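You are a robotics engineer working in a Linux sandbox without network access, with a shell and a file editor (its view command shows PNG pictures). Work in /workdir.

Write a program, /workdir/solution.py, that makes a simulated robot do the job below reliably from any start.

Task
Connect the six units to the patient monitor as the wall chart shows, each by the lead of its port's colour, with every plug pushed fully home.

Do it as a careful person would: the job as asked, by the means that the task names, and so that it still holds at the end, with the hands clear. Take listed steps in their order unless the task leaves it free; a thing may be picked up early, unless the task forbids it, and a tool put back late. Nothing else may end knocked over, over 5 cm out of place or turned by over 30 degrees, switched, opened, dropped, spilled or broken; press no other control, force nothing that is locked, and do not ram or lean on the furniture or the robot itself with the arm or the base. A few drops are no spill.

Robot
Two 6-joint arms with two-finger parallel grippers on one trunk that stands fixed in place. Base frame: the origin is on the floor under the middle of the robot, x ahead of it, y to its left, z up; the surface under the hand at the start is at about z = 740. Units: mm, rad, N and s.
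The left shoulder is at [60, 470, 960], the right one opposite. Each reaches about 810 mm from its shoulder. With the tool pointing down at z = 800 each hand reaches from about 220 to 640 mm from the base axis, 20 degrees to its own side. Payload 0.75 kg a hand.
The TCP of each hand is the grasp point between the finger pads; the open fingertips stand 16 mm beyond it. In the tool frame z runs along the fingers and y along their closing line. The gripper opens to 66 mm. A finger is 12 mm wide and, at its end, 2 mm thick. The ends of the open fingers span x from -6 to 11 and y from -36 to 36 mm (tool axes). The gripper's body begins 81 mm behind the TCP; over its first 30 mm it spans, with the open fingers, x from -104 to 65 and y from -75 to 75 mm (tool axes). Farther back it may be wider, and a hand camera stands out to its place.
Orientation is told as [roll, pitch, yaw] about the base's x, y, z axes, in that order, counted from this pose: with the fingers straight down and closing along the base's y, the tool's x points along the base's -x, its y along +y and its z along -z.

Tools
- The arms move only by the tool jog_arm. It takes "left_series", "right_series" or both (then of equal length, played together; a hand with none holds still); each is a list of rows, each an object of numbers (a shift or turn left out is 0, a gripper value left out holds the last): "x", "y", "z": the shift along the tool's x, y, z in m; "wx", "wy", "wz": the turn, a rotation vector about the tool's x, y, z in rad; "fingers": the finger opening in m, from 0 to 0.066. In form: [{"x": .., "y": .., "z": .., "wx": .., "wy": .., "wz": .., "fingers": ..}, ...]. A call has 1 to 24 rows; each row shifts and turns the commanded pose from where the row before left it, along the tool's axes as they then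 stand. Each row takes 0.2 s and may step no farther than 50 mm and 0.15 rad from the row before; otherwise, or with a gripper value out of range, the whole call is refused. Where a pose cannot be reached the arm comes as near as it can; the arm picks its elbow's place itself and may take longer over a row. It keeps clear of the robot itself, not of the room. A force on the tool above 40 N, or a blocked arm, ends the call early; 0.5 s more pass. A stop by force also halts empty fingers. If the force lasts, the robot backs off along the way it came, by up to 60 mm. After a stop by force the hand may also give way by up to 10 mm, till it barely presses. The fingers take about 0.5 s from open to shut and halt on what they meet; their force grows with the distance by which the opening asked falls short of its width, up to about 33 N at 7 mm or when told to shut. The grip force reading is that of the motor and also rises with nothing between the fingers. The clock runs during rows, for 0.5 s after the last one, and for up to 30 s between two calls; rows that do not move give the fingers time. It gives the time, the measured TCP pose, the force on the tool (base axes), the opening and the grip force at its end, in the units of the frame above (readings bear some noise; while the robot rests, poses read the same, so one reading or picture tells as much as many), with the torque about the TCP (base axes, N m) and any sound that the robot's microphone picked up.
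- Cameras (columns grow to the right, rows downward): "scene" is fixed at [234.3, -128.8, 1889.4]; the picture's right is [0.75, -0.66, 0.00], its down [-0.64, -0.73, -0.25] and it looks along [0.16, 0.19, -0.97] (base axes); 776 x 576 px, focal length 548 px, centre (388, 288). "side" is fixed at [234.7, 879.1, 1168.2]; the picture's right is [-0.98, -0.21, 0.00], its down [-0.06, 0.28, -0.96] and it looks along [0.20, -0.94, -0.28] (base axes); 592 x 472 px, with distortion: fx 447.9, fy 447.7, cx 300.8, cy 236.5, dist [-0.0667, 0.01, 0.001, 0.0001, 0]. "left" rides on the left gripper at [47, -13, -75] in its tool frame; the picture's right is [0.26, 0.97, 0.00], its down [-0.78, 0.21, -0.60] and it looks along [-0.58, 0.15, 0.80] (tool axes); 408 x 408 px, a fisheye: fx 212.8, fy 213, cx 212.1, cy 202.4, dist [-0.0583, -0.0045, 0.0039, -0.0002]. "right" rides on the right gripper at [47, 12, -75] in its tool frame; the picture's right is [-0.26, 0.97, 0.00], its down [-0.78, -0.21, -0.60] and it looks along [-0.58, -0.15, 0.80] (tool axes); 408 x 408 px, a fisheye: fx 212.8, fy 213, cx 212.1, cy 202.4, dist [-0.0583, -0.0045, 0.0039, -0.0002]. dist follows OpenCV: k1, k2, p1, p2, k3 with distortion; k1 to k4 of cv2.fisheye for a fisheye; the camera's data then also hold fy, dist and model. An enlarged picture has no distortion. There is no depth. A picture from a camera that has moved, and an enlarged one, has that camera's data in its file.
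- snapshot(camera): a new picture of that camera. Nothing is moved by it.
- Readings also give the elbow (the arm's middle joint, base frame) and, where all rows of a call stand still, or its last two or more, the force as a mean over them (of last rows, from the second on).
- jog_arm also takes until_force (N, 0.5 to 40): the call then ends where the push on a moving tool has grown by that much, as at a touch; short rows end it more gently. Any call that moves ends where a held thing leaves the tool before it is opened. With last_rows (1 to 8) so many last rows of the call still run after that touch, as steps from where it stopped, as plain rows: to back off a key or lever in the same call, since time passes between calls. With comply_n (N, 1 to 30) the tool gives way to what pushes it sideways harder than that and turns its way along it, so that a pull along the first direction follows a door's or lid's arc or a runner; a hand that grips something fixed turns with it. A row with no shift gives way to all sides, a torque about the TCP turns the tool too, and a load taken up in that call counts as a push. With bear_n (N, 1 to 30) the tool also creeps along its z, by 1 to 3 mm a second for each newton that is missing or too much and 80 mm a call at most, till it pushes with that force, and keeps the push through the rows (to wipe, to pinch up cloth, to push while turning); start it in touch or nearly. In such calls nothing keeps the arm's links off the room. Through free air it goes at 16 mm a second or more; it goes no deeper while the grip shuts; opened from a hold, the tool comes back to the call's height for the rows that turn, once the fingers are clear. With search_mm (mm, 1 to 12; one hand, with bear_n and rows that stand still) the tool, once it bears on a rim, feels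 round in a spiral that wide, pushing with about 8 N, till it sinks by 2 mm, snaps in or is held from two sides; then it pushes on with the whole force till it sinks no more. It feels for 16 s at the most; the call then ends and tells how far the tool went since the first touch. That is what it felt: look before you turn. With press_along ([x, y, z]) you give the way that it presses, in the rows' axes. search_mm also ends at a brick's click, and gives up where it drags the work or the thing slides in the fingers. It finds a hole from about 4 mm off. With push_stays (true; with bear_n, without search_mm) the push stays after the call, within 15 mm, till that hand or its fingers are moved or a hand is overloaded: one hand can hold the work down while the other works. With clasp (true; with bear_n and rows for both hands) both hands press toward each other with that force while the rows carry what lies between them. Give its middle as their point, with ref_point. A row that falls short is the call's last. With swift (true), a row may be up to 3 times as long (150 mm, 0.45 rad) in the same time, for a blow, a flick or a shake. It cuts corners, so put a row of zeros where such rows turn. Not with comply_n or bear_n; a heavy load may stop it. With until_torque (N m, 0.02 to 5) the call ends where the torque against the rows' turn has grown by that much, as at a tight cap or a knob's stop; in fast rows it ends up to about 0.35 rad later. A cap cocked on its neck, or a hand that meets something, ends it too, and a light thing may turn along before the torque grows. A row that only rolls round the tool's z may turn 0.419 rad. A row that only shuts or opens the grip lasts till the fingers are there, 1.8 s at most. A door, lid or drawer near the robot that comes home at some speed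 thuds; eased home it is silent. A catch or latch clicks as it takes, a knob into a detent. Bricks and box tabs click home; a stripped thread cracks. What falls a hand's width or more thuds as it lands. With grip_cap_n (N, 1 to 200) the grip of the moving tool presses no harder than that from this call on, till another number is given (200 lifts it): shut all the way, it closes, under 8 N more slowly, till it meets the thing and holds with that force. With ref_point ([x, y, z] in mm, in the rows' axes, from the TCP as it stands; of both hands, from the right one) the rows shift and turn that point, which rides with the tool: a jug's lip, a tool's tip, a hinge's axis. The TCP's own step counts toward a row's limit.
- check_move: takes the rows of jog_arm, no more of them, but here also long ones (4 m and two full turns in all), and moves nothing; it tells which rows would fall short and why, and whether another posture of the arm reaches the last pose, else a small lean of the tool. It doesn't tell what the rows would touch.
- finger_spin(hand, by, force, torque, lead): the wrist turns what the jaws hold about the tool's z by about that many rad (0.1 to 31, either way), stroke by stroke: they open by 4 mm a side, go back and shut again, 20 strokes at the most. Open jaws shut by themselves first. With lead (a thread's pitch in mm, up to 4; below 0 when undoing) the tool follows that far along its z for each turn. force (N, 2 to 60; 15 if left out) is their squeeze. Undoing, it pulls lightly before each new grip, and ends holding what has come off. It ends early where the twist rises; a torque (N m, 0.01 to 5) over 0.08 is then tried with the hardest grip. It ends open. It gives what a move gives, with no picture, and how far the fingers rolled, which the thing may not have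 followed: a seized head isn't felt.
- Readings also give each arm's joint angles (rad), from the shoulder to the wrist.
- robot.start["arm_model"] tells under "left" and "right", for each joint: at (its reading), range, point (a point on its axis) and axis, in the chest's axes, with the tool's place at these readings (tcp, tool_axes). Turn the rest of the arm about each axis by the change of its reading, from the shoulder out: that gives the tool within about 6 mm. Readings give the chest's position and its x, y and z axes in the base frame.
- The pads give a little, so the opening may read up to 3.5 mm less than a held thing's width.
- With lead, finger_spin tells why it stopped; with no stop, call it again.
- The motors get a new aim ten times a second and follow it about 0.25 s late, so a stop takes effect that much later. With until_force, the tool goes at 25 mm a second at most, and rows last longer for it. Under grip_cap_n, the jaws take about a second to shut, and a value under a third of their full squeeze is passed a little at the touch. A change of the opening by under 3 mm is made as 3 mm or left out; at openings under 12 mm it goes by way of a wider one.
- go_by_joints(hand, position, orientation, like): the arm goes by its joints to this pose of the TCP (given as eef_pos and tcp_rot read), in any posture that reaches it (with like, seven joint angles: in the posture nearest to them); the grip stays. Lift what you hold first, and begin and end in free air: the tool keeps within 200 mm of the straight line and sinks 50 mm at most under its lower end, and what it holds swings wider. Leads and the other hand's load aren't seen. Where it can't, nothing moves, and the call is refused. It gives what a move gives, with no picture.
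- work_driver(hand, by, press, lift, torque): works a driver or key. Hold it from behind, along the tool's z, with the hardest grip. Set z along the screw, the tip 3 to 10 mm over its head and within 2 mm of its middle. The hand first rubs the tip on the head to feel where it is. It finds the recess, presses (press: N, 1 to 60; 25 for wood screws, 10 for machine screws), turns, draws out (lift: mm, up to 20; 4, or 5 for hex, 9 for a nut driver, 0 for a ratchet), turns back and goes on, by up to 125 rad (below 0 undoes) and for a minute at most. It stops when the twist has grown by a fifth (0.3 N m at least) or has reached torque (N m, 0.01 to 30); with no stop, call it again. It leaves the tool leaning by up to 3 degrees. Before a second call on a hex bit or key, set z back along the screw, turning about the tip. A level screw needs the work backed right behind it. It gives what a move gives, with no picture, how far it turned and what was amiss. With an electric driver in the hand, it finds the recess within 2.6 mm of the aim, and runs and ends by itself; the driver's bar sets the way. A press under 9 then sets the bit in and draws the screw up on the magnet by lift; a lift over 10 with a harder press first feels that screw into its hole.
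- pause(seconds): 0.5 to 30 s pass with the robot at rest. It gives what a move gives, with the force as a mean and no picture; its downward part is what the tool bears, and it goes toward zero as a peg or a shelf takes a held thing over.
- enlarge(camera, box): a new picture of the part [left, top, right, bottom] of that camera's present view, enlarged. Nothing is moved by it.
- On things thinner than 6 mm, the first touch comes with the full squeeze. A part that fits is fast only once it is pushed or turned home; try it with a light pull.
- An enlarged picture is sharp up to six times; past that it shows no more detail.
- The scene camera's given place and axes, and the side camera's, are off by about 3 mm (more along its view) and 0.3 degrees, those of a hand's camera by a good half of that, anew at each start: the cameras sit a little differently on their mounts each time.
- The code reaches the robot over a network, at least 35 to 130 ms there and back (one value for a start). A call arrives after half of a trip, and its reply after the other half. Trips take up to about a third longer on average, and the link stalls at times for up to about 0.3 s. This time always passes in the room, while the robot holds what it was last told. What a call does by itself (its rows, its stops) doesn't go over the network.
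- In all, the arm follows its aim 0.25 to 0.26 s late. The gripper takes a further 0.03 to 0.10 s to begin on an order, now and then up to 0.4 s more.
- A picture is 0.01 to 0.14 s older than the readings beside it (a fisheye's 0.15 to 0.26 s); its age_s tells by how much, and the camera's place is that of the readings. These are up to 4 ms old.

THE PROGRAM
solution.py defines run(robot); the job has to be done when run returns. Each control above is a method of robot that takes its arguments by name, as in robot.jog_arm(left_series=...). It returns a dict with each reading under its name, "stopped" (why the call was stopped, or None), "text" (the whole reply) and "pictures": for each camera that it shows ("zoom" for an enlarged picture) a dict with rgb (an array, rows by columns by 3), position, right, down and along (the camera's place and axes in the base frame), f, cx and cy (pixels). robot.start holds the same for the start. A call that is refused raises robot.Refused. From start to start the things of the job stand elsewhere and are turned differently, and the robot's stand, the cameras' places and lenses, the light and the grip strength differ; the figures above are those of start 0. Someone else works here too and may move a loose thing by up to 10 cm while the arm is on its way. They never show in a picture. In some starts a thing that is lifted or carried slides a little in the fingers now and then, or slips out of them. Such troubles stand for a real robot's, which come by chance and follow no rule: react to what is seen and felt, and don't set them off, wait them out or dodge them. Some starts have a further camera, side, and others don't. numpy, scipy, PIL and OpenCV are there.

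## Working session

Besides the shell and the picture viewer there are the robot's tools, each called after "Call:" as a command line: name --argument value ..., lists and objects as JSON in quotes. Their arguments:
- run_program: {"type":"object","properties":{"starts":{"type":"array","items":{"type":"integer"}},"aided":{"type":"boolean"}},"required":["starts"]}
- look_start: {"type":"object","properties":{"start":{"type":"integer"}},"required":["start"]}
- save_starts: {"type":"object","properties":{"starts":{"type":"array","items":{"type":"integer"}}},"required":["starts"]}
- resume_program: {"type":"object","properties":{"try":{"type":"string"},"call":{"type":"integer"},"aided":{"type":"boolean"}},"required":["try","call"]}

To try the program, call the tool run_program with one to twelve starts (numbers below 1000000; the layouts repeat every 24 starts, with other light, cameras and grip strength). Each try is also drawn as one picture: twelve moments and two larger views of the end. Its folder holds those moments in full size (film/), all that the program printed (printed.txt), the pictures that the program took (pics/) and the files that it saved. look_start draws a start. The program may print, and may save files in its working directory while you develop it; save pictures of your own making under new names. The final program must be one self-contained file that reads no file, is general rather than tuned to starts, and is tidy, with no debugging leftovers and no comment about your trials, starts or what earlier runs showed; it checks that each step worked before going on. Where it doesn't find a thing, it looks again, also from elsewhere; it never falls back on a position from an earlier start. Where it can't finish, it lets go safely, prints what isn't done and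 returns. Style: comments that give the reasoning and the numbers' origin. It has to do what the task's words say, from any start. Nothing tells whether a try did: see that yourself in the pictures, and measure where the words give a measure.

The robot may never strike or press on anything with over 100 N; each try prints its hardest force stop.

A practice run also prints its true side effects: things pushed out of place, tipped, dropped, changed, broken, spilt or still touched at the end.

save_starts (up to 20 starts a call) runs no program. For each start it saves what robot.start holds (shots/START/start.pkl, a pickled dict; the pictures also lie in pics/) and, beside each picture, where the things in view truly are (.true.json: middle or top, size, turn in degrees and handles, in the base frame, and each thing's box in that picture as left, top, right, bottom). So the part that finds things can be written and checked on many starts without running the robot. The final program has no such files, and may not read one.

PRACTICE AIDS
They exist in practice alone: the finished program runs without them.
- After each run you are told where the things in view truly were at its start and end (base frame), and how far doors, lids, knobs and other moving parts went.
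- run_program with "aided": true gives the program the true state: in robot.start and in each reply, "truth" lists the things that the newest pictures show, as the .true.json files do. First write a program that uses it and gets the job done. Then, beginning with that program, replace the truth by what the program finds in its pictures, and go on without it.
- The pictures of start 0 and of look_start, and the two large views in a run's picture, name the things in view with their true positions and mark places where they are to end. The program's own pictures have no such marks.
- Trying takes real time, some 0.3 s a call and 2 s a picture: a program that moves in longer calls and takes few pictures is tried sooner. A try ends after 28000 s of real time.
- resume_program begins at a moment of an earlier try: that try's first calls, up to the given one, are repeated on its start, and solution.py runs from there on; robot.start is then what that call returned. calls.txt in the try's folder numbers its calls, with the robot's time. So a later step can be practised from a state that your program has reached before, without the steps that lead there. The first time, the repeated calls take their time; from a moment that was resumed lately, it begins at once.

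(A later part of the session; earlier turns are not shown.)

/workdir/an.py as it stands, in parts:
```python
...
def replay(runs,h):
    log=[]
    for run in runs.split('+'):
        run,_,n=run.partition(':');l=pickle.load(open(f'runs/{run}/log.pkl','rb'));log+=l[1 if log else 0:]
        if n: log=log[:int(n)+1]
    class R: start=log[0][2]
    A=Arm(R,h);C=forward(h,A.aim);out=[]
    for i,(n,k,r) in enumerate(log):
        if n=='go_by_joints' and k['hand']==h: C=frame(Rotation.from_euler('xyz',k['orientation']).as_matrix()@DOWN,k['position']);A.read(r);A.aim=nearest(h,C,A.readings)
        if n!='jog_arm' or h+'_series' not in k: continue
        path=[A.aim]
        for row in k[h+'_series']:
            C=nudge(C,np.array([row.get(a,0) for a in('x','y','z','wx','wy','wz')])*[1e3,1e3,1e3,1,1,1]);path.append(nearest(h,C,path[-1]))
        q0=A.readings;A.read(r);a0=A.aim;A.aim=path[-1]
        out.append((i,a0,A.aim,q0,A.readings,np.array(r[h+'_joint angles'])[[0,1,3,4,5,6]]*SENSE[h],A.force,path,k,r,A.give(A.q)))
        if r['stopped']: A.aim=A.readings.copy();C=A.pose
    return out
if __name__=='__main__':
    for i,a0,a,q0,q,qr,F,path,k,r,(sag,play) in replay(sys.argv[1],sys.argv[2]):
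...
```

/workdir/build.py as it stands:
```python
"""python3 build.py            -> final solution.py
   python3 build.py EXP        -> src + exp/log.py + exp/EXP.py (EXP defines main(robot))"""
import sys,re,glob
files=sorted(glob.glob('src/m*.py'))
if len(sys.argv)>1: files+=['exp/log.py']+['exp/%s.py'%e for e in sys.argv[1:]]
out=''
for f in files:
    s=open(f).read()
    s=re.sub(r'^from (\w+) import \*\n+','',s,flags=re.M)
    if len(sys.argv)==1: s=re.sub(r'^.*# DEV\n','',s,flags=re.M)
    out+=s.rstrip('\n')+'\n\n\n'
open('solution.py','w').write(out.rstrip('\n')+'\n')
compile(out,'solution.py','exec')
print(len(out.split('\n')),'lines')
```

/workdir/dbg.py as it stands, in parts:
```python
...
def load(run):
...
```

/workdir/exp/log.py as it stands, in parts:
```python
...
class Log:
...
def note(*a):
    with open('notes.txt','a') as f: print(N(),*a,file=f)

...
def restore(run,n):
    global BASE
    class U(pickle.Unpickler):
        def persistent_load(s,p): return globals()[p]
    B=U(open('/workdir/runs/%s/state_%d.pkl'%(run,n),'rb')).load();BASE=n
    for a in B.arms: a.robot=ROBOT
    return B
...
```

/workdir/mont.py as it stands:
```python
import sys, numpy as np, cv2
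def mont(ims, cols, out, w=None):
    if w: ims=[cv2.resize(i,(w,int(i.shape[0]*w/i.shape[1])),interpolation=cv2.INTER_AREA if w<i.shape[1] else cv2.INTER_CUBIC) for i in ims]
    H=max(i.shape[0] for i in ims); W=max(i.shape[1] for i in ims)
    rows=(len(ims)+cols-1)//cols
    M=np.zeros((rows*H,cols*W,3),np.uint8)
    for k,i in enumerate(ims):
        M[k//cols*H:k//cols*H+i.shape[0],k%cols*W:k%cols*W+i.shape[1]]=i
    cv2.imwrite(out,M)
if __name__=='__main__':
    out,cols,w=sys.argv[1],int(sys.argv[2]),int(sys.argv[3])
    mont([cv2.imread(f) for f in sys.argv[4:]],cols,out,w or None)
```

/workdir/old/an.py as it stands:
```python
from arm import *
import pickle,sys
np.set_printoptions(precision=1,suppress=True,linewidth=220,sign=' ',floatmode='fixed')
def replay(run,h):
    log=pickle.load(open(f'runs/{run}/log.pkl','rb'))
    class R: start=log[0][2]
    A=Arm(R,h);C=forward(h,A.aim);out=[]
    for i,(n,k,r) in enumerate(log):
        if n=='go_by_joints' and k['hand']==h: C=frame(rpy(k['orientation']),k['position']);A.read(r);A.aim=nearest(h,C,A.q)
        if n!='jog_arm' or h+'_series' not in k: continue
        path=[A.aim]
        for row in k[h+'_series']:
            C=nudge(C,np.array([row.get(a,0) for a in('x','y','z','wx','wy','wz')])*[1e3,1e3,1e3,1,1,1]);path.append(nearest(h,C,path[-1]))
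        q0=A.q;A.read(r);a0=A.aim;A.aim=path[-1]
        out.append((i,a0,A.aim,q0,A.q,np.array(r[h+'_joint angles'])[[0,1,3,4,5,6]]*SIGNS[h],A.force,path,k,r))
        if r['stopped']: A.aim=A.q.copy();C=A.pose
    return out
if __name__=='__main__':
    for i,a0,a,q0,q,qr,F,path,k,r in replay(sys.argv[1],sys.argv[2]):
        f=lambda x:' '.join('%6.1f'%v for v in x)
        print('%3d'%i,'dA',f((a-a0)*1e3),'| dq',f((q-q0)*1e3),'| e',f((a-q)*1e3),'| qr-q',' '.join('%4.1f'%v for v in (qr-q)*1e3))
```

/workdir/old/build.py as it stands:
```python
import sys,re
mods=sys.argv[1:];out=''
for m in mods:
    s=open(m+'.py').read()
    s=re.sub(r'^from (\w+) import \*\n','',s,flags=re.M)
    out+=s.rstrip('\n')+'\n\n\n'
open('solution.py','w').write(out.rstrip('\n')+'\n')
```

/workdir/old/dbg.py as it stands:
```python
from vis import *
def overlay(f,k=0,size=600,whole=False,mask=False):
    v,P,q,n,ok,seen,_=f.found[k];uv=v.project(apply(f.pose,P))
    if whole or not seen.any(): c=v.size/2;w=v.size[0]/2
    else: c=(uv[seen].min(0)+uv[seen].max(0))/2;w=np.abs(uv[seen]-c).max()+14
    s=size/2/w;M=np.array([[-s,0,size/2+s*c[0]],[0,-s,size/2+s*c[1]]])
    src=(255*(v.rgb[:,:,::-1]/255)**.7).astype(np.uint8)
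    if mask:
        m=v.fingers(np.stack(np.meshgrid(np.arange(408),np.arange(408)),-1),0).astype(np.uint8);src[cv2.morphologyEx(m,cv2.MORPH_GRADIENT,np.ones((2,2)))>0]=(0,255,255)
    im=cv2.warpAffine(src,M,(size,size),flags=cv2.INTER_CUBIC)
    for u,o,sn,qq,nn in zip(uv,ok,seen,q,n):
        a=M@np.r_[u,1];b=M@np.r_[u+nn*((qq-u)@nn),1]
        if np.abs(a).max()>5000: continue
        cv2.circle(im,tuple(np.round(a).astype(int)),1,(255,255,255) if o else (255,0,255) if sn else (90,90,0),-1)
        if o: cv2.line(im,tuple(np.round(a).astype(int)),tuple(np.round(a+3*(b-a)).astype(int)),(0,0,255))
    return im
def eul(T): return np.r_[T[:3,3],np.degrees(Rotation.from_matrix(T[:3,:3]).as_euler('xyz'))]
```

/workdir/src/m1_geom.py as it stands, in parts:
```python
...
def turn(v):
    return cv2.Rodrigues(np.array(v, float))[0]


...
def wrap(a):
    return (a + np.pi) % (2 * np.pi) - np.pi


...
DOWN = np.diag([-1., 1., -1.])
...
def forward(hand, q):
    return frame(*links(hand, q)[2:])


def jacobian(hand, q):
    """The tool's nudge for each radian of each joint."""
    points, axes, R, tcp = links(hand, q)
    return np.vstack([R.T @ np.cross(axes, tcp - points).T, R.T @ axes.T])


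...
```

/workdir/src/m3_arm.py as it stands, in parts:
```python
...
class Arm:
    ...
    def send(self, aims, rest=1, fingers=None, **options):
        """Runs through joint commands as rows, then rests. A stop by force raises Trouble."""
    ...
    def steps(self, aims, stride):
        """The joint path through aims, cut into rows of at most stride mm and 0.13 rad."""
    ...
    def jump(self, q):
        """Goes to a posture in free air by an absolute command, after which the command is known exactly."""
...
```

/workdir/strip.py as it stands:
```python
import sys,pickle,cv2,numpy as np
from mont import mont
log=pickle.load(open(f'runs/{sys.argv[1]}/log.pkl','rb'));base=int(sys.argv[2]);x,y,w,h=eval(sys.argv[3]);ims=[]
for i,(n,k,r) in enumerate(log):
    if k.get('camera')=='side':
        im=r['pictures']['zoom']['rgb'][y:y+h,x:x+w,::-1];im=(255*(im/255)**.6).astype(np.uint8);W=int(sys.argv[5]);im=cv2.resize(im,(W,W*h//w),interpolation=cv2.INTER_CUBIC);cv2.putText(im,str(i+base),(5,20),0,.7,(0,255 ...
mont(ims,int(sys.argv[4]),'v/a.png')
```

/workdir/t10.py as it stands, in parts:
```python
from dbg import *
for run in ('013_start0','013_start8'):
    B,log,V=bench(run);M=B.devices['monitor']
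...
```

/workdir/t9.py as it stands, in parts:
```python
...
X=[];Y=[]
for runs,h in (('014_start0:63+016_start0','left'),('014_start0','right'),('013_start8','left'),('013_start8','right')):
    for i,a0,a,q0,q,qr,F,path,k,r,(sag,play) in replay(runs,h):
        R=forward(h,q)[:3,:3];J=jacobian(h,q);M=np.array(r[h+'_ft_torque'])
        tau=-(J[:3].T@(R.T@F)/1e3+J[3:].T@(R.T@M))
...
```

View /workdir/v/a.png

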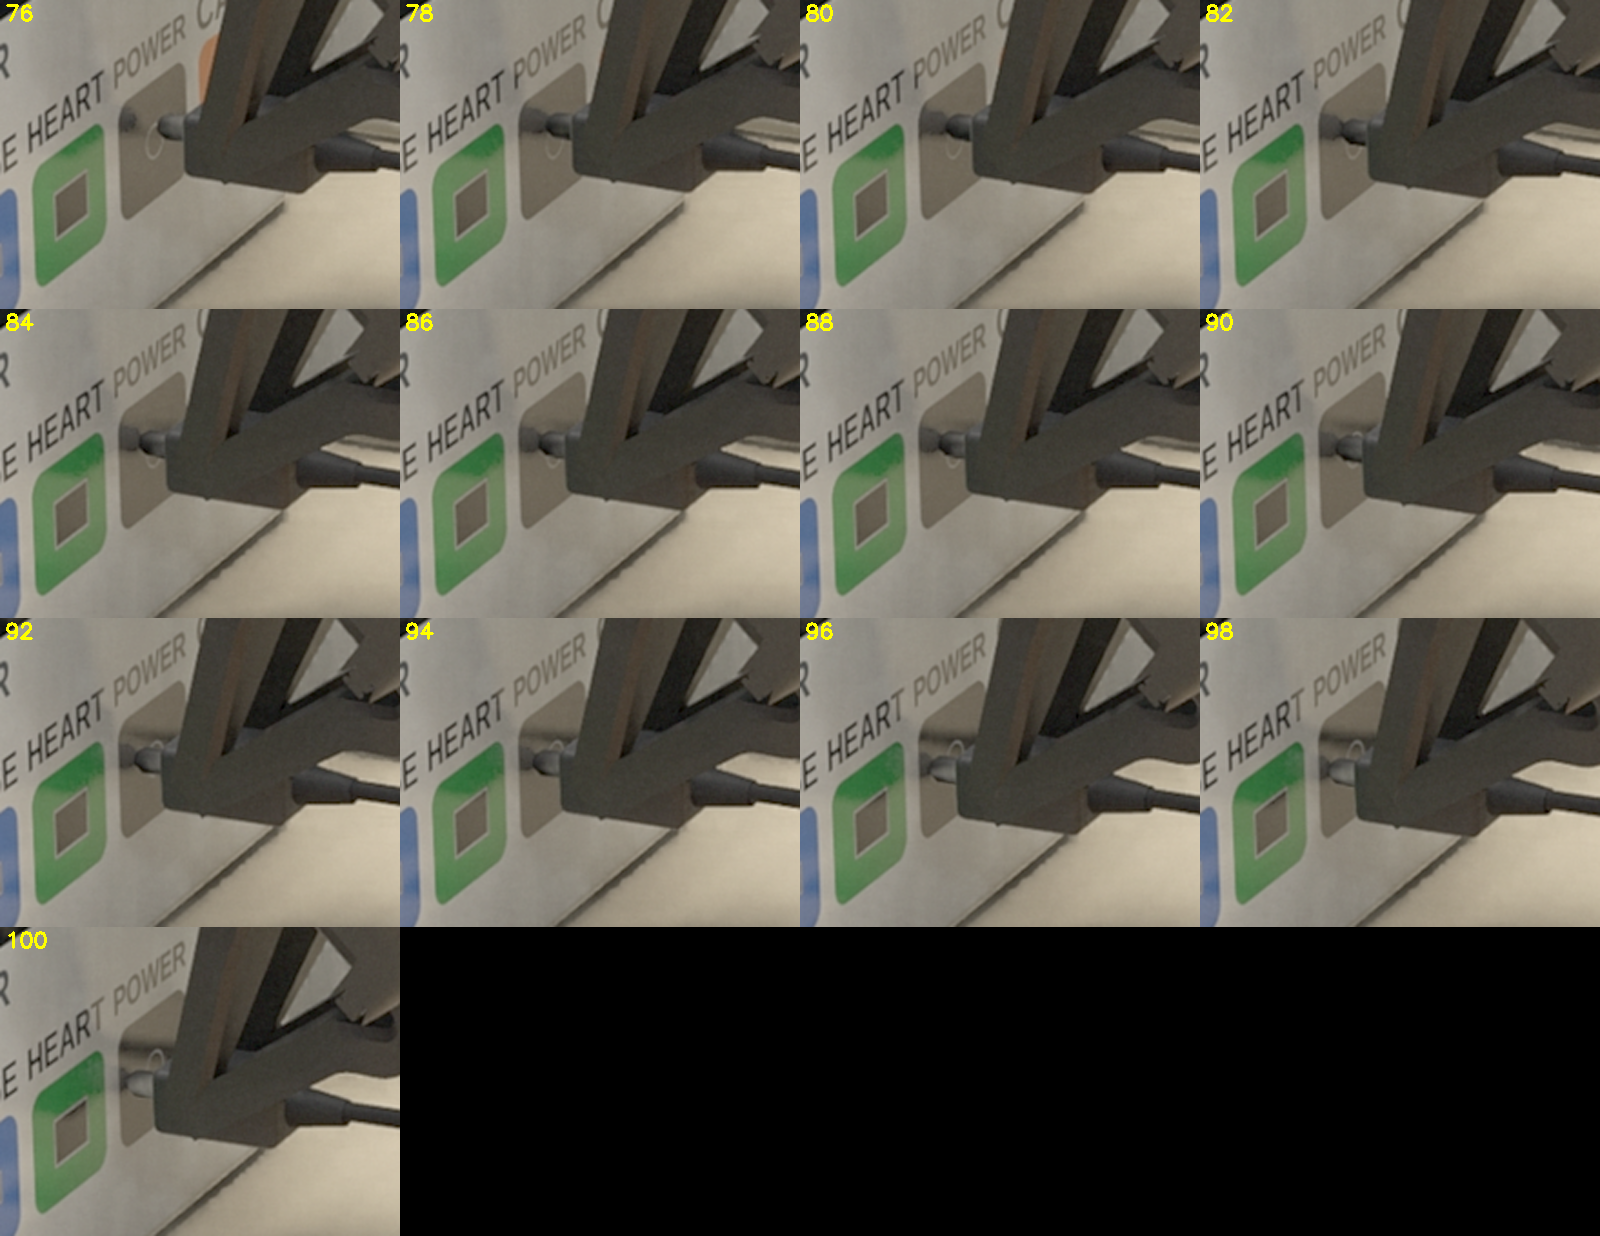

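```bash
cd /workdir && cat > an2.py <<'E'
from an import *
def chain(spec):
    log=[]
    for run in spec.split('+'):
        run,_,n=run.partition(':');l=pickle.load(open(f'runs/{run}/log.pkl','rb'));log+=l[1 if log else 0:]
        if n: log=log[:int(n)+1]
    return log
def tau_of(h,q,F,M):
    R=forward(h,q)[:3,:3];J=jacobian(h,q)
    return -(J[:3].T@(R.T@F)/1e3+J[3:].T@(R.T@M))
if __name__=='__main__':
    h=sys.argv[2];last=None
    for i,a0,a,q0,q,qr,F,path,k,r,(sag,play) in replay(sys.argv[1],h):
        if i<int(sys.argv[3]): continue
        f=lambda x,p='%6.1f':' '.join(p%v for v in np.clip(x,-999,999))
        print('%3d'%i,'dA',f((a-a0)*1e3),'|dq',f((q-q0)*1e3),'|e',f((a-q)*1e3,'%5.1f'),'|tau',f(tau_of(h,q,F,np.array(r[h+'_ft_torque'])),'%5.2f'))
    print(q,'sag',sag*1e3,'play',play*1e3)
E
python3 an2.py 019_start0:48+020_start0:54+023_start0 right 58; python3 - <<'E'
import pickle
l=pickle.load(open('/workdir/runs/023_start0/log.pkl','rb'));print(l[20][2]['text'])
E
```

```text
 58 dA  -74.5  474.0 -117.0 -194.0  261.1  999.0 |dq  -82.0  478.4 -107.2 -179.6  251.0  999.0 |e  -4.4  -5.5 -11.3  -7.5   7.9   6.7 |tau  0.05 -0.30 -2.19 -0.40 -1.12  0.01
 59 dA  -41.9  266.7  -65.8 -109.1  146.9  848.9 |dq  -39.6  263.1  -67.7 -109.9  149.7  850.2 |e  -6.7  -1.9  -9.4  -6.7   5.1   5.3 |tau  0.38 -0.22 -2.17 -0.41 -1.22 -0.01
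 61 dA   -7.7  130.9  -20.4   -4.1  -95.5   40.0 |dq   -8.2  134.0  -21.0   -5.4  -91.6   41.2 |e  -6.2  -5.0  -8.8  -5.5   1.2   4.0 |tau  0.48 -0.27 -2.42 -0.32 -1.66 -0.02
 63 dA   -1.7   11.5    4.3    7.6  -20.4    5.5 |dq   -4.8   13.6   -0.5    4.6  -20.8   10.8 |e  -3.1  -7.1  -4.0  -2.5   1.5  -1.3 |tau  0.26  0.00 -1.65 -0.05 -1.31 -0.00
 64 dA    0.0    0.0    0.0    0.0    0.0    0.0 |dq   -0.3    0.1   -0.3    0.5    0.3    0.3 |e  -2.8  -7.2  -3.7  -3.0   1.2  -1.6 |tau  0.22  0.47 -1.24  0.04 -1.11  0.01
 65 dA   -0.0 -159.6   28.2    6.4  114.3  -51.2 |dq   -0.3 -130.9   18.2    9.7  115.1  -43.0 |e  -2.5 -36.0   6.3  -6.3   0.4  -9.8 |tau -0.39 -0.33  2.90  0.22  2.11 -0.04
 67 dA  387.9  203.0 -478.8 -384.1  -99.2 -614.7 |dq  385.6  176.3 -465.8 -378.0  -91.9 -619.6 |e  -0.1  -9.3  -6.7 -12.4  -6.9  -4.9 |tau  1.13 -0.74 -2.73 -0.65 -2.08 -0.01
 68 dA   41.4  121.8 -288.2  -95.3 -326.0 -552.2 |dq   42.7  124.6 -286.7 -106.3 -326.5 -551.7 |e  -1.5 -12.1  -8.2  -1.4  -6.4  -5.4 |tau  1.81 -0.25 -2.64 -0.32 -2.65 -0.02
 71 dA   -9.3  128.0  -60.2  -26.2  -44.9   52.8 |dq   -5.4  125.2  -62.4  -19.2  -43.1   37.6 |e  -5.3  -9.3  -6.0  -8.4  -8.1   9.8 |tau  1.38 -0.32 -2.48 -0.41 -2.51 -0.04
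 72 dA  -18.8   19.5  -32.2   11.1   -2.5  -25.3 |dq  -21.5   19.1  -26.4   -0.3   -6.9  -12.5 |e  -2.6  -8.9 -11.7   2.9  -3.7  -3.1 |tau  1.75 -0.16 -2.60 -0.23 -2.77  0.02
 73 dA   -3.8    7.4  -20.2    9.3   10.9  -17.4 |dq   -1.8    9.3  -26.7   17.9    8.0  -20.5 |e  -4.5 -10.7  -5.3  -5.7  -0.8   0.1 |tau  2.51 -0.35 -2.87 -0.10 -2.84  0.08
 74 dA   -3.6   -0.0   19.7  -13.2   -9.6    0.3 |dq   -2.1   -0.9   22.8  -19.4  -11.4    2.1 |e  -6.0  -9.9  -8.5   0.5   1.0  -1.7 |tau -0.59  0.97  1.36  0.19  0.80 -0.02
 75 dA   -3.1    2.6  -40.7   17.8   14.4   -4.9 |dq   -2.9    4.0  -44.5   26.1   19.5  -13.4 |e  -6.2 -11.2  -4.8  -7.8  -4.1   6.8 |tau  1.26 -0.22 -2.48 -0.29 -2.44  0.07
 77 dA   -2.9    3.4   -7.0    1.6    0.3   -5.2 |dq   -4.4    6.1   -9.5   -1.5    0.8    1.7 |e  -4.7 -14.0  -2.2  -4.6  -4.7  -0.2 |tau  1.93 -0.39 -2.76 -0.25 -2.73 -0.01
 79 dA   -2.9    3.5   -7.2    1.7    0.3   -5.3 |dq   -0.5    1.5   -3.1    3.4    1.3   -5.0 |e  -7.1 -12.0  -6.3  -6.3  -5.7  -0.5 |tau  1.38 -0.57 -2.65 -0.31 -2.50  0.05
 81 dA   -2.9    3.5   -7.2    1.7    0.4   -5.3 |dq    0.6    8.0  -16.3    5.9    3.2  -10.5 |e -10.5 -16.4   2.8 -10.6  -8.5   4.7 |tau  1.32 -0.69 -3.22 -0.46 -3.03  0.03
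 83 dA   -2.9    3.6   -7.4    1.7    0.4   -5.4 |dq    0.6    1.1   -3.4    1.0    0.7   -2.9 |e -14.1 -14.0  -1.2  -9.9  -8.8   2.2 |tau  1.05 -0.72 -3.31 -0.53 -3.08  0.03
 85 dA   -2.9    3.6   -7.4    1.7    0.5   -5.4 |dq    0.1    2.1   -4.6    2.5    2.3   -4.1 |e -17.0 -12.5  -4.0 -10.7 -10.7   0.9 |tau  0.93 -0.40 -3.45 -0.50 -3.51  0.02
 87 dA   -2.9    3.6   -7.4    1.7    0.5   -5.4 |dq    0.2    0.4   -0.4   -1.0    0.6   -0.2 |e -20.1  -9.2 -11.1  -8.0 -10.8  -4.2 |tau  0.73 -0.36 -3.28 -0.54 -3.38  0.01
 89 dA   -2.9    3.6   -7.4    1.7    0.5   -5.4 |dq   -0.7    6.8  -12.7    6.9    1.4   -7.8 |e -22.3 -12.4  -5.8 -13.1 -11.7  -1.8 |tau  0.56 -0.49 -3.57 -0.64 -3.52 -0.01
 91 dA   -2.9    3.7   -7.6    1.8    0.6   -5.5 |dq    0.0    2.0   -3.9    2.1    0.7   -2.8 |e -25.2 -10.7  -9.5 -13.4 -11.9  -4.4 |tau  0.26 -0.67 -3.82 -0.73 -3.67  0.03
 93 dA   -2.9    3.7   -7.6    1.8    0.6   -5.5 |dq    0.3    4.3   -6.8    1.0    1.8   -1.8 |e -28.4 -11.3 -10.4 -12.6 -13.1  -8.1 |tau  0.11 -0.34 -3.79 -0.76 -3.86 -0.01
 95 dA   -2.9    3.8   -7.7    1.8    0.6   -5.5 |dq    0.3    7.3  -14.1    5.3    3.2   -9.3 |e -31.6 -14.8  -4.0 -16.2 -15.7  -4.3 |tau -0.16 -0.25 -3.93 -0.86 -4.07 -0.03
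 97 dA   -2.9    3.8   -7.9    1.8    0.7   -5.6 |dq   -0.4    3.3   -5.6    3.6   -0.2   -6.9 |e -34.1 -14.2  -6.3 -18.0 -14.8  -2.9 |tau -0.35 -0.47 -4.06 -0.89 -4.09 -0.03
 99 dA   -2.9    3.9   -8.0    1.9    0.8   -5.6 |dq    0.8    5.9  -12.9    4.2    7.4   -5.7 |e -37.7 -16.2  -1.3 -20.3 -21.5  -2.8 |tau -0.75 -0.55 -4.35 -1.04 -4.41 -0.00
[ 0.99  1.13  0.78 -0.78  1.06  1.65] sag [ -0.   -23.88  -8.27  -6.95  -0.17  -0.  ] play [ 1.8  15.36  8.52  2.7   3.15  3.33]
time: 153.5
left_eef_pos: [344.5, 468.2, 1152.1]
left_tcp_rot: [0.037, -0.375, -0.061]
left_ft_force: [1.6, -0.6, -4.1]
left_ft_torque: [0.03, -0.17, 0.04]
left_grip_width: 65.9
left_gripper_force: 0.2
left_joint angles: [0.023, -0.452, 0.0, 1.747, -0.023, 1.471, -0.035]
left_elbow: [-18.0, 472.0, 1255.9]
right_eef_pos: [502.3, -21.6, 782.8]
right_tcp_rot: [0.107, -0.744, -0.353]
right_ft_force: [2.8, 4.5, 0.3]
right_ft_torque: [-0.1, 0.13, -0.14]
right_grip_width: 16.7
right_gripper_force: 33.3
right_joint angles: [0.995, 1.075, 0.0, 0.911, -0.838, 1.016, 1.716]
right_elbow: [219.0, -224.9, 1049.9]
right joints allow a turn about the tool's z of: [1.222, -4.712]
chest position: [-0.1, 0.0, 960.0]
chest axes: [[1.0, 0.0, 0.0], [0.0, 1.0, 0.0], [0.0, 0.0, 1.0]]
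```

```bash
cd /workdir; cat > exp/e8.py <<'E'
def main(robot):
    B=restore('023_start0',70);A=B.arms[1]
    def rep(tag,a0,q0):
        f=lambda x,p='%5.1f':' '.join(p%v for v in x)
        note(tag,'dA',f((A.aim-a0)*1e3,'%3.0f'),'|dq',f((A.readings-q0)*1e3),'|e',f((A.aim-A.readings)*1e3),'|F',f(A.force))
    for mode in ('jog','jnt'):
        for d in [4]*10+[-4]*10:
            a0,q0=A.aim.copy(),A.readings.copy();aim=a0+np.eye(6)[2]*d/1e3
            if mode=='jog': A.send([aim],rest=2)
            else: A.jump(aim+A.offsets)
            rep(mode,a0,q0)
E
python3 build.py common e8
```

```text
1278 lines
```

Call:
resume_program --try "023_start0" --call 70

```text
start 0: the program ran to its end; ended at 190 s after 40 calls; force stops 0; side effects: pm black lead a is still touched; picture: runs/024_start0/film.png
truly, at the start (base frame, mm): red lead middle [367.0, 210.0, 743.0]; red plug middle [372.0, 341.0, 747.0], turned -7.0 degrees; red plug middle [417.0, 335.0, 747.0], turned -7.0 degrees; blue lead middle [457.0, 209.0, 744.0]; blue plug middle [462.0, 339.0, 747.0], turned -21.0 degrees; blue plug middle [505.0, 323.0, 747.0], turned -21.0 degrees; yellow lead middle [385.0, 20.0, 743.0]; yellow plug middle [348.0, 116.0, 747.0], turned 8.0 degrees; yellow plug middle [394.0, 123.0, 747.0], turned 8.0 degrees; orange lead middle [486.0, 119.0, 743.0]; orange plug middle [439.0, 27.0, 747.0], turned 166.0 degrees; orange plug middle [483.0, 16.0, 747.0], turned 166.0 degrees; green lead middle [263.0, -135.0, 743.0]; green plug middle [282.0, -263.0, 747.0], turned -161.0 degrees; green plug middle [325.0, -248.0, 747.0], turned -161.0 degrees; black lead middle [415.0, -226.0, 743.0]
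truly, at the end (base frame, mm): red lead middle [367.0, 210.0, 743.0]; red plug middle [372.0, 341.0, 747.0], turned -7.0 degrees; red plug middle [417.0, 335.0, 747.0], turned -7.0 degrees; blue lead middle [457.0, 209.0, 744.0]; blue plug middle [462.0, 339.0, 747.0], turned -21.0 degrees; blue plug middle [505.0, 323.0, 747.0], turned -21.0 degrees; yellow lead middle [385.0, 20.0, 743.0]; yellow plug middle [348.0, 116.0, 747.0], turned 8.0 degrees; yellow plug middle [394.0, 123.0, 747.0], turned 8.0 degrees; orange lead middle [486.0, 119.0, 743.0]; orange plug middle [439.0, 27.0, 747.0], turned 166.0 degrees; orange plug middle [483.0, 16.0, 747.0], turned 166.0 degrees; green lead middle [263.0, -135.0, 743.0]; green plug middle [282.0, -263.0, 747.0], turned -161.0 degrees; green plug middle [325.0, -248.0, 747.0], turned -161.0 degrees; black lead middle [435.0, -133.0, 768.0]
calls 40 real 55 s, in calls 55 s
```

```bash
cd /workdir && cat runs/024_start0/notes.txt | sed 's/dA   0   0 //; s/   0   0   0 |/|/'
```

```text
71 jog   4|dq  -0.4  -0.3   2.1   2.3  -2.2  -5.8 |e  -1.1 -11.8  -6.2  -3.7  -4.2   0.4 |F  -6.2 -10.6   2.1
72 jog   4|dq   0.5   1.2  -2.0  -1.2  -2.0   0.3 |e  -1.6 -13.0  -0.2  -2.5  -2.2   0.1 |F   0.4   0.8   1.4
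73 jog   4|dq   0.2   0.7   0.9   2.6   1.4  -3.6 |e  -1.7 -13.7   2.9  -5.1  -3.5   3.6 |F  -3.5  -5.9   2.0
74 jog   4|dq  -0.1  -0.3   8.4  -0.1  -1.3   4.0 |e  -1.7 -13.4  -1.5  -4.9  -2.2  -0.4 |F   2.3   3.3   1.7
75 jog   4|dq  -0.5   0.1   6.3  -0.4  -5.0   4.2 |e  -1.2 -13.5  -3.9  -4.6   2.8  -4.6 |F   2.0   4.3   1.8
76 jog   4|dq   0.3  -0.6   1.2  -0.9   8.7  -0.7 |e  -1.5 -12.9  -1.1  -3.7  -5.9  -3.9 |F  -3.9  -6.8   1.7
77 jog   4|dq   0.0  -0.2  -0.0   0.1   0.1  -0.2 |e  -1.5 -12.7   2.9  -3.8  -6.0  -3.7 |F  -0.9  -2.0   2.0
78 jog   4|dq  -0.5  -0.7   3.8   1.3  -5.8  -5.3 |e  -1.1 -12.0   3.1  -5.1  -0.2   1.6 |F   1.8   3.1   2.0
79 jog   4|dq   0.4   1.9  -0.2  -0.4  -0.3   0.1 |e  -1.5 -13.9   7.3  -4.7   0.1   1.6 |F   1.2   2.7   2.2
80 jog   4|dq   0.0  -0.7  12.6   0.2  -2.7   1.1 |e  -1.5 -13.2  -1.3  -4.9   2.8   0.4 |F   1.0   1.6   1.0
81 jog  -4|dq  -0.2   0.8  -2.0   3.6   5.0  -4.0 |e  -1.3 -14.0  -3.2  -8.5  -2.2   4.4 |F  -4.3  -7.8   1.2
82 jog  -4|dq   0.0  -0.4  -0.2   0.3   0.5  -0.5 |e  -1.3 -13.6  -7.0  -8.7  -2.7   5.0 |F  -1.9  -2.9   1.3
83 jog  -4|dq   0.2   0.3  -5.7   1.2   0.2  -0.2 |e  -1.5 -13.9  -5.3 -10.0  -2.9   5.1 |F  -6.4 -10.7   1.9
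84 jog  -4|dq   0.5  -0.6  -2.3  -1.6   0.6   1.3 |e  -2.0 -13.2  -7.0  -8.4  -3.6   3.8 |F  -6.3 -10.5   2.0
85 jog  -4|dq  -0.7  -0.4  -9.4   1.3   1.1  -2.3 |e  -1.2 -12.9  -1.7  -9.7  -4.7   6.1 |F  -7.3 -12.0   2.1
86 jog  -4|dq  -0.1   0.1   0.0  -0.3  -0.7   1.7 |e  -1.1 -13.0  -5.7  -9.4  -3.9   4.5 |F  -3.9  -6.2   1.6
87 jog  -4|dq  -0.0  -0.2  -5.1  -1.1   0.4   0.6 |e  -1.1 -12.8  -4.6  -8.3  -4.3   3.8 |F  -6.8 -12.0   1.8
88 jog  -4|dq   0.4   1.6  -5.6   1.3   2.3  -1.4 |e  -1.6 -14.4  -3.1  -9.5  -6.7   5.2 |F  -7.0 -12.1   2.1
89 jog  -4|dq  -0.2   0.8  -7.3  -0.7   2.4   0.9 |e  -1.3 -15.2   0.2  -8.8  -9.1   4.3 |F  -7.1 -12.2   1.9
90 jog  -4|dq   0.0   1.4  -3.5   0.4  -1.6  -1.5 |e  -1.4 -16.5  -0.2  -9.2  -7.5   5.8 |F  -4.7  -7.6   1.5
91 jnt   4|dq   0.4   0.7   6.1  -3.5  -7.3   8.5 |e  -1.7 -17.2  -2.3  -5.7  -0.2  -2.7 |F   2.6   6.1   0.8
92 jnt   4|dq  -0.4  -0.0   3.1   1.8  -0.4  -1.9 |e  -1.3 -17.2  -1.4  -7.5   0.2  -0.8 |F   4.0   6.2   1.3
93 jnt   4|dq  -0.2  -0.6   6.1  -1.4  -0.9   1.8 |e  -1.1 -16.7  -3.4  -6.1   1.1  -2.6 |F   3.4   5.3   1.0
94 jnt   4|dq   0.2   0.1   3.4  -0.6   0.6   0.5 |e  -1.3 -16.7  -2.9  -5.4   0.5  -3.1 |F   3.3   6.4   0.1
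95 jnt   4|dq   0.3   1.0   1.6   1.0   2.2  -0.7 |e  -1.7 -17.7  -0.4  -6.4  -1.7  -2.3 |F   3.7   6.3   0.3
96 jnt   4|dq   0.0  -0.3   4.5   0.2  -0.7  -0.2 |e  -1.7 -17.4  -0.9  -6.6  -1.0  -2.1 |F   2.6   5.7   0.7
97 jnt   4|dq  -0.6  -1.3   7.3  -0.5  -2.2   0.8 |e  -1.1 -16.1  -4.2  -6.1   1.3  -2.9 |F   3.8   6.1  -0.3
98 jnt   4|dq   0.7   1.1   2.6  -0.5   1.5  -0.7 |e  -1.8 -17.1  -2.8  -5.6  -0.2  -2.2 |F   4.1   5.1   0.3
99 jnt   4|dq  -0.1  -0.1   1.2   2.3   0.7  -2.5 |e  -1.7 -17.0   0.0  -7.9  -0.9   0.3 |F   1.6   2.0   0.6
100 jnt   4|dq  -0.2  -0.6   8.5  -2.5  -3.2   3.1 |e  -1.4 -16.4  -4.5  -5.4   2.3  -2.8 |F   3.3   4.9   0.1
101 jnt  -4|dq  -0.3  -0.3   0.2   2.9   1.3  -5.2 |e  -1.1 -16.1  -8.7  -8.3   1.0   2.4 |F  -1.9  -3.7   0.3
102 jnt  -4|dq  -0.1   0.8  -3.1   1.1   2.1  -3.6 |e  -1.1 -16.9  -9.6  -9.4  -1.1   6.0 |F  -4.5  -8.8   0.2
103 jnt  -4|dq   0.1  -0.5   1.1  -3.4  -4.3   4.9 |e  -1.2 -16.4 -14.7  -6.0   3.2   1.0 |F  -1.4  -0.4   0.4
104 jnt  -4|dq  -0.0   0.0  -6.2  -0.1   2.4  -4.0 |e  -1.1 -16.4 -12.6  -5.9   0.8   5.1 |F  -4.9  -8.9   0.6
105 jnt  -4|dq  -0.3  -0.6   0.2  -0.1  -1.2   0.3 |e  -0.8 -15.8 -16.8  -5.8   2.0   4.8 |F  -4.9  -7.4   0.8
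106 jnt  -4|dq   0.7   0.1  -3.6  -1.4   0.9   1.7 |e  -1.5 -15.9 -17.1  -4.4   1.1   3.1 |F  -4.9  -7.6  -0.8
107 jnt  -4|dq   0.2   1.3  -7.9   0.5   1.1  -0.7 |e  -1.7 -17.2 -13.2  -4.9  -0.0   3.8 |F  -4.8  -8.4   0.6
108 jnt  -4|dq  -0.7  -1.5  -3.0   0.8  -0.8  -0.1 |e  -1.1 -15.7 -14.3  -5.8   0.8   3.9 |F  -5.9  -9.3   0.9
109 jnt  -4|dq   0.4   1.0  -2.3  -2.1   1.1   3.2 |e  -1.5 -16.7 -16.0  -3.7  -0.3   0.7 |F  -1.4  -3.1   0.5
110 jnt  -4|dq  -0.0   0.1  -6.5   1.2   0.2   0.5 |e  -1.5 -16.8 -13.5  -4.8  -0.5   0.2 |F  -0.9  -0.7  -0.1
```

```bash
cd /workdir && cat > t11.py <<'E'
from an import *
S=[]
for runs,frm in (('013_start0',0),('013_start8',0),('014_start0:63+016_start0',0),('019_start0:48+020_start0:54+021_start0',0),('019_start0:48+020_start0:54+023_start0:70+024_start0',55)):
  for h in ('left','right'):
    slack=np.zeros(6)
    for i,a0,a,q0,q,qr,F,path,k,r,(sag,play) in replay(runs,h):
        for u,v in zip(path,path[1:]): slack=np.clip(slack+v-u,-play,play)
        if i<frm or abs(a[4])<.3 or np.abs(a-q).max()>.06 or (runs.endswith('016_start0') and i>73) or (runs.endswith('021_start0') and i>74): continue
        S.append((h,a,q,a-sag-slack,slack/play,path))
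print(len(S))
pickle.dump(S,open('v/S.pkl','wb'))
res=np.array([s[2]-s[3] for s in S]);print('joint res',res.mean(0)*1e3,res.std(0)*1e3)
A=[forward(h,a) for h,a,*_ in S];Bq=[forward(h,a+r) for (h,a,*_),r in zip(S,res-res.mean(0))]
def per(name,u,du,steps):
    du=du-du.mean();z=np.exp(2j*np.pi*u[None]/steps[:,None])@du/np.sqrt((du**2).sum());j=np.abs(z).argmax()
    print('%-10s sd %.4f best step %.5f z %.1f phase %.2f'%(name,du.std(),steps[j],abs(z[j]),np.angle(z[j])))
st=lambda a,b,n=40000:1/np.linspace(1/b,1/a,n)
for j in range(3): per('pos%d'%j,np.array([T[j,3] for T in A]),np.array([U[j,3]-T[j,3] for T,U in zip(A,Bq)]),st(.4,6,20000))
for nm,C in (('id',np.eye(3)),('z90',turn([0,0,np.pi/2])),('y90',turn([0,np.pi/2,0])),('x90',turn([np.pi/2,0,0])),('xyz',turn(np.ones(3)*2*np.pi/3/3**.5))):
    qa=Rotation.from_matrix([T[:3,:3]@C for T in A]).as_quat();qb=Rotation.from_matrix([T[:3,:3]@C for T in Bq]).as_quat();qb*=np.sign((qa*qb).sum(1))[:,None]
    for j in range(4): per('quat %s %d'%(nm,j),qa[:,j],(qb-qa)[:,j],st(.002,.03,5000))
ea,eb=(Rotation.from_matrix([T[:3,:3]@DOWN for T in X]).as_euler('xyz') for X in (A,Bq))
for j in range(3): per('euler%d'%j,ea[:,j],wrap(eb-ea)[:,j],st(.002,.05,20000))
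for j in range(6): per('joint%d'%j,np.array([s[1][j] for s in S]),res[:,j],st(.001,.2,30000))
E
python3 t11.py
```

```text
184
joint res [ 0.62  1.28 -0.62 -0.23 -0.33  0.62] [2.89 3.65 5.44 5.54 3.86 6.67]
pos0       sd 0.9781 best step 3.64646 z 3.4 phase 0.87
pos1       sd 0.9950 best step 0.71511 z 3.0 phase -1.20
pos2       sd 1.4921 best step 1.47180 z 3.2 phase 1.87
quat id 0  sd 0.0016 best step 0.02429 z 3.9 phase -2.68
quat id 1  sd 0.0010 best step 0.00403 z 2.9 phase -2.66
quat id 2  sd 0.0017 best step 0.00301 z 2.7 phase -0.45
quat id 3  sd 0.0014 best step 0.02418 z 2.6 phase 2.96
quat z90 0 sd 0.0012 best step 0.02010 z 3.5 phase -0.46
quat z90 1 sd 0.0015 best step 0.01762 z 4.4 phase -0.50
quat z90 2 sd 0.0016 best step 0.00751 z 2.8 phase 0.93
quat z90 3 sd 0.0015 best step 0.00247 z 2.8 phase -0.74
quat y90 0 sd 0.0015 best step 0.00442 z 2.6 phase -0.39
quat y90 1 sd 0.0009 best step 0.01592 z 2.9 phase -1.62
quat y90 2 sd 0.0018 best step 0.00951 z 2.7 phase 2.08
quat y90 3 sd 0.0015 best step 0.00811 z 2.6 phase 2.31
quat x90 0 sd 0.0016 best step 0.01995 z 3.7 phase -1.84
quat x90 1 sd 0.0014 best step 0.00656 z 3.2 phase 0.96
quat x90 2 sd 0.0013 best step 0.01488 z 3.1 phase 0.92
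quat x90 3 sd 0.0014 best step 0.00901 z 3.5 phase 1.37
quat xyz 0 sd 0.0012 best step 0.00984 z 2.8 phase -1.36
quat xyz 1 sd 0.0013 best step 0.00257 z 2.8 phase 1.62
quat xyz 2 sd 0.0017 best step 0.01210 z 2.9 phase 0.18
quat xyz 3 sd 0.0015 best step 0.01317 z 2.9 phase -2.82
euler0     sd 0.0058 best step 0.02336 z 2.5 phase -2.43
euler1     sd 0.0031 best step 0.02318 z 3.0 phase 0.24
euler2     sd 0.0059 best step 0.00367 z 3.0 phase 1.96
joint0     sd 0.0029 best step 0.05846 z 3.4 phase 2.13
joint1     sd 0.0036 best step 0.01794 z 4.7 phase -1.78
joint2     sd 0.0054 best step 0.00200 z 3.3 phase 0.65
joint3     sd 0.0055 best step 0.00930 z 3.4 phase -2.75
joint4     sd 0.0039 best step 0.07981 z 3.3 phase 2.82
joint5     sd 0.0067 best step 0.00481 z 4.0 phase 2.64
```

```bash
cd /workdir && cat > t12.py <<'E'
from an2 import *
h='left'
for i,a0,a,q0,q,qr,F,path,k,r,(sag,play) in replay('014_start0:63+016_start0+018_start0',h):
    if i<89: continue
    f=lambda x,p='%6.1f':' '.join(p%v for v in x)
    if i==89: ref=(a,qr,forward(h,a)[:3,3],np.array(r[h+'_eef_pos']))
    print(i,'A',f((a-ref[0])*1e3,'%5.1f'),'|raw',f((qr-ref[1])*1e3,'%3.0f'),'|pos',f(r[h+'_eef_pos']-ref[3],'%4.1f'),'|F',f(F,'%5.1f'))
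E
python3 t12.py
```

```text
89 A   0.0   0.0   0.0   0.0   0.0   0.0 |raw   0   0   0   0   0   0 |pos  0.0  0.0  0.0 |F -16.8  14.4   2.0
90 A  -0.4  -0.6   1.2   1.0   0.0  -1.4 |raw   0   0   0   0   0   0 |pos  0.0  0.0  0.0 |F -16.4  14.0   2.1
91 A  -0.9  -1.2   2.4   2.0   0.1  -2.9 |raw   0   2   0   1   2  -6 |pos  0.0  0.0  0.0 |F -12.9  10.2   0.5
92 A  -1.3  -1.8   3.6   3.0   0.1  -4.3 |raw   0   2   0   1   2  -6 |pos  0.0  0.0  0.0 |F -12.8   9.9   0.2
93 A  -1.8  -2.4   4.8   4.1   0.1  -5.8 |raw  -1   2   0   8   2 -13 |pos -0.1  0.0 -0.1 |F  -9.6   5.9  -1.0
94 A  -2.2  -3.0   6.0   5.1   0.2  -7.2 |raw  -1   2   0   8   2 -13 |pos -0.1  0.0 -0.1 |F  -9.0   5.1  -1.2
95 A  -2.7  -3.5   7.2   6.1   0.2  -8.7 |raw  -1   2   0   8   2 -13 |pos -0.1  0.0  0.0 |F  -8.5   4.9  -1.7
96 A  -3.1  -4.1   8.4   7.1   0.3 -10.1 |raw  -1   2   1  10   2 -14 |pos -0.1 -0.1 -0.1 |F  -9.7   6.3  -1.2
97 A  -3.6  -4.7   9.6   8.1   0.3 -11.5 |raw  -1   2   1  10   2 -16 |pos -0.1 -0.1 -0.1 |F  -8.9   6.3  -1.4
98 A  -4.0  -5.3  10.8   9.1   0.4 -13.0 |raw  -1   2   1  15   2 -21 |pos -0.2 -0.1 -0.1 |F  -5.8   1.7  -2.1
99 A  -4.5  -5.9  12.0  10.1   0.4 -14.4 |raw  -1   2   1  15   2 -21 |pos -0.2 -0.1 -0.1 |F  -5.8   1.6  -2.3
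100 A  -4.9  -6.5  13.2  11.1   0.5 -15.8 |raw  -1   2   1  15   2 -21 |pos -0.2 -0.1 -0.1 |F  -5.4   1.5  -2.5
101 A  -5.4  -7.0  14.4  12.1   0.5 -17.3 |raw  -1   2   1  15   2 -21 |pos -0.2 -0.1 -0.1 |F  -5.8   1.8  -2.4
102 A  -5.8  -7.6  15.6  13.1   0.6 -18.7 |raw  -1   2   3  17   2 -23 |pos -0.2 -0.1 -0.1 |F  -6.6   2.9  -2.0
103 A  -6.3  -8.2  16.7  14.1   0.6 -20.1 |raw  -1   2   3  17   2 -23 |pos -0.2 -0.1 -0.1 |F  -6.3   3.2  -2.2
104 A  -6.7  -8.8  17.9  15.0   0.7 -21.6 |raw  -1   2   5  26   0 -33 |pos -0.2 -0.1 -0.3 |F  -4.9   0.9  -2.0
105 A  -7.2  -9.4  19.1  16.0   0.7 -23.0 |raw  -1   2   5  28   0 -33 |pos -0.2 -0.1 -0.3 |F  -4.2   0.1  -2.0
106 A  -7.6  -9.9  20.3  17.0   0.8 -24.4 |raw  -1   2   5  28   0 -33 |pos -0.2 -0.1 -0.3 |F  -3.8   0.3  -2.0
107 A  -8.1 -10.5  21.5  18.0   0.8 -25.8 |raw  -1   2   5  28   0 -33 |pos -0.2 -0.1 -0.3 |F  -4.1   1.5  -2.7
108 A  -8.6 -11.1  22.6  19.0   0.9 -27.2 |raw  -1   2   5  28   0 -33 |pos -0.2 -0.1 -0.3 |F  -3.7   1.2  -2.4
109 A  -9.0 -11.7  23.8  20.0   0.9 -28.7 |raw  -3   2   7  33   0 -39 |pos -0.3 -0.1 -0.4 |F  -0.9  -2.9  -3.1
110 A  -9.5 -12.2  25.0  20.9   1.0 -30.1 |raw  -3   2   7  33   0 -39 |pos -0.3 -0.1 -0.4 |F  -0.8  -3.0  -3.6
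111 A  -9.9 -12.8  26.1  21.9   1.1 -31.5 |raw  -3   2   7  35   0 -40 |pos -0.3 -0.1 -0.4 |F  -1.9  -1.6  -2.4
112 A  -9.9 -12.2  26.1  22.8   0.8 -32.5 |raw  -3   2   7  35   0 -40 |pos -0.3 -0.1 -0.4 |F  -1.8  -1.2  -2.8
113 A  -9.9 -11.6  26.1  23.7   0.5 -33.5 |raw  -3   2   7  35   0 -40 |pos -0.3 -0.1 -0.4 |F  -1.5  -1.5  -3.0
114 A  -9.9 -11.0  26.1  24.6   0.3 -34.6 |raw  -3   2   7  35   0 -40 |pos -0.3 -0.1 -0.4 |F  -1.5  -1.5  -3.0
115 A  -9.9 -10.4  26.1  25.5   0.0 -35.6 |raw  -3   2   7  36   0 -42 |pos -0.3 -0.1 -0.4 |F  -1.8  -0.9  -2.5
116 A  -9.9  -9.8  26.0  26.4  -0.3 -36.6 |raw  -3   2   7  36   0 -42 |pos -0.3 -0.1 -0.4 |F  -1.9  -0.7  -2.4
117 A  -9.9  -9.2  26.0  27.3  -0.5 -37.6 |raw  -3   2   7  36   0 -42 |pos -0.3 -0.1 -0.4 |F  -2.2  -0.8  -2.8
118 A  -9.9  -8.6  26.0  28.2  -0.8 -38.7 |raw  -3   2   7  36   0 -42 |pos -0.3 -0.1 -0.4 |F  -2.0  -0.7  -2.9
119 A  -9.9  -8.0  26.0  29.0  -1.0 -39.7 |raw  -3   2   7  40  -2 -46 |pos -0.3 -0.1 -0.5 |F  -3.0   0.1  -2.4
120 A  -9.9  -7.4  25.9  29.9  -1.3 -40.7 |raw  -3   2   7  40  -2 -46 |pos -0.3 -0.1 -0.5 |F  -2.8  -0.2  -2.2
121 A  -9.9  -6.8  25.9  30.8  -1.6 -41.8 |raw  -3   2   8  40  -2 -47 |pos -0.3 -0.1 -0.5 |F  -2.8  -0.2  -1.6
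122 A  -9.9  -6.2  25.9  31.7  -1.8 -42.8 |raw  -3   2   8  40  -2 -47 |pos -0.3 -0.1 -0.5 |F  -3.5   1.0  -1.6
123 A  -9.9  -5.6  25.9  32.6  -2.1 -43.8 |raw  -3   2   8  42  -2 -47 |pos -0.3 -0.1 -0.5 |F  -3.9   1.2  -1.3
124 A  -9.9  -5.0  25.8  33.5  -2.3 -44.8 |raw  -3   2   8  42  -2 -47 |pos -0.3 -0.1 -0.5 |F  -4.0   1.3  -1.0
125 A  -9.9  -4.4  25.8  34.4  -2.6 -45.9 |raw  -3   2   8  42  -2 -47 |pos -0.3 -0.1 -0.5 |F  -4.1   1.2  -1.1
```

```bash
cd /workdir && cat > t12.py <<'E'
from an2 import *
h='right';log=chain('024_start0');ref=None
for i,(n,k,r) in enumerate(log):
    qr=np.array(r[h+'_joint angles'])[[0,1,3,4,5,6]];p=np.array(r[h+'_eef_pos']);e=np.array(r[h+'_tcp_rot'])
    if ref is None: ref=(qr,p,e)
    f=lambda x,p='%6.1f':' '.join(p%v for v in x)
    print(i+70,'%.1f'%r['time'],'raw',f((qr-ref[0])*1e3,'%3.0f'),'|pos',f(p-ref[1],'%5.1f'),'|rot',f((e-ref[2])*1e3,'%3.0f'))
print(log[25][2]['text'].split('\n')[0][:300], [l for l in log[25][2]['text'].split('\n') if not l.startswith(('left','right','chest'))])
E
python3 t12.py
```

```text
70 148.5 raw   0   0   0   0   0   0 |pos   0.0   0.0   0.0 |rot   0   0   0
71 149.8 raw   0   0   0   0   0  -5 |pos  -0.2  -0.1  -0.7 |rot  -6   2   9
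72 151.0 raw   0   0   0   0  -3  -5 |pos   0.0   0.8  -0.6 |rot  -3   1   9
73 152.2 raw   0   1   0   4  -1  -8 |pos  -0.6   0.4  -1.6 |rot  -9   3  14
74 153.5 raw   0   1   7   4  -1  -5 |pos  -1.6  -1.2  -4.2 |rot -15   5  16
75 154.7 raw   0   1  14   4  -7   0 |pos  -2.0  -1.8  -6.3 |rot -15   7  16
76 155.9 raw   0   1  14   4   2  -3 |pos  -2.5  -3.6  -6.2 |rot -25   5  18
77 157.2 raw   0   1  14   4   2  -3 |pos  -2.5  -3.6  -6.1 |rot -25   5  18
78 158.4 raw   0   1  18   4  -1  -7 |pos  -2.7  -3.4  -7.1 |rot -28   7  27
79 159.6 raw   0   1  19   4  -5  -7 |pos  -2.9  -3.3  -8.1 |rot -30   7  29
80 160.9 raw   0   1  30   4  -7  -7 |pos  -4.5  -5.5 -11.8 |rot -42  10  38
81 162.1 raw   0   1  31   7  -3 -10 |pos  -4.8  -6.1 -12.0 |rot -48  12  40
82 163.3 raw   0   1  30   7  -1 -10 |pos  -4.8  -6.1 -11.7 |rot -48  12  40
83 164.6 raw   0   1  24   7  -1 -10 |pos  -4.3  -4.8 -10.2 |rot -41  12  35
84 165.8 raw   0   1  21   7  -1 -10 |pos  -4.0  -4.2  -8.9 |rot -37  10  32
85 167.0 raw   0   1  12   7   0 -12 |pos  -2.6  -2.6  -5.8 |rot -27   9  25
86 168.3 raw   0   1  12   7   0  -8 |pos  -2.5  -2.5  -5.8 |rot -25   9  23
87 169.5 raw   0   1   5   7   2  -8 |pos  -1.7  -1.5  -3.9 |rot -18   7  18
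88 170.7 raw   0   3   0   7   2 -10 |pos  -1.5  -0.7  -3.2 |rot -16   7  16
89 171.9 raw   0   3  -7   7   6 -10 |pos  -0.5   0.2  -1.2 |rot  -9   5   9
90 173.2 raw   0   3  -7   7   0 -10 |pos  -0.1   1.2  -0.9 |rot  -6   5   9
91 174.0 raw   0   5  -2   4  -5  -1 |pos  -0.4   1.3  -2.9 |rot  -1   5   6
92 174.9 raw   0   5   2   4  -5  -1 |pos  -0.8   0.6  -4.1 |rot  -6   7  10
93 175.7 raw   0   5   7   4  -5  -3 |pos  -1.3  -0.6  -5.6 |rot -11   7  13
94 176.5 raw   0   5  11   4  -5  -3 |pos  -1.8  -1.4  -6.7 |rot -16   7  16
95 177.3 raw   0   5  14   4  -5  -3 |pos  -2.4  -2.1  -7.9 |rot -22   8  19
96 178.1 raw   0   5  18   4  -5  -3 |pos  -3.0  -2.9  -9.2 |rot -27   9  23
97 179.0 raw   0   5  23   4  -5  -3 |pos  -3.5  -4.2 -10.7 |rot -32  10  27
98 179.8 raw   0   5  26   4  -5  -3 |pos  -4.2  -4.9 -12.1 |rot -39  10  32
99 180.7 raw   0   5  28   4  -7  -3 |pos  -4.6  -5.3 -12.7 |rot -43  12  35
100 181.5 raw   0   5  35   4  -7  -3 |pos  -5.2  -6.7 -14.8 |rot -48  12  39
101 182.3 raw   0   5  35   6  -5  -7 |pos  -5.5  -7.0 -15.0 |rot -53  14  44
102 183.1 raw   0   5  33   6  -5 -10 |pos  -5.3  -6.8 -14.6 |rot -55  14  46
103 184.0 raw   0   5  33   4  -7  -7 |pos  -4.9  -6.2 -14.3 |rot -48  12  42
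104 184.8 raw   0   5  28   4  -5  -8 |pos  -4.1  -5.3 -12.3 |rot -46  10  42
105 185.6 raw   0   5  26   4  -5  -8 |pos  -3.9  -5.2 -12.0 |rot -44  10  41
106 186.4 raw   0   5  23   4  -5  -8 |pos  -3.6  -4.3 -10.7 |rot -39   8  37
107 187.3 raw   0   5  18   4  -5  -8 |pos  -2.8  -2.8  -9.0 |rot -32   7  32
108 188.1 raw   0   5  12   4  -5  -8 |pos  -2.1  -2.1  -7.2 |rot -25   7  27
109 188.9 raw   0   5  11   2  -5  -7 |pos  -1.8  -1.8  -6.8 |rot -22   5  23
110 189.7 raw   0   5   5   2  -5  -5 |pos  -1.1  -0.4  -4.9 |rot -13   5  16
time: 177.3 ['time: 177.3']
```

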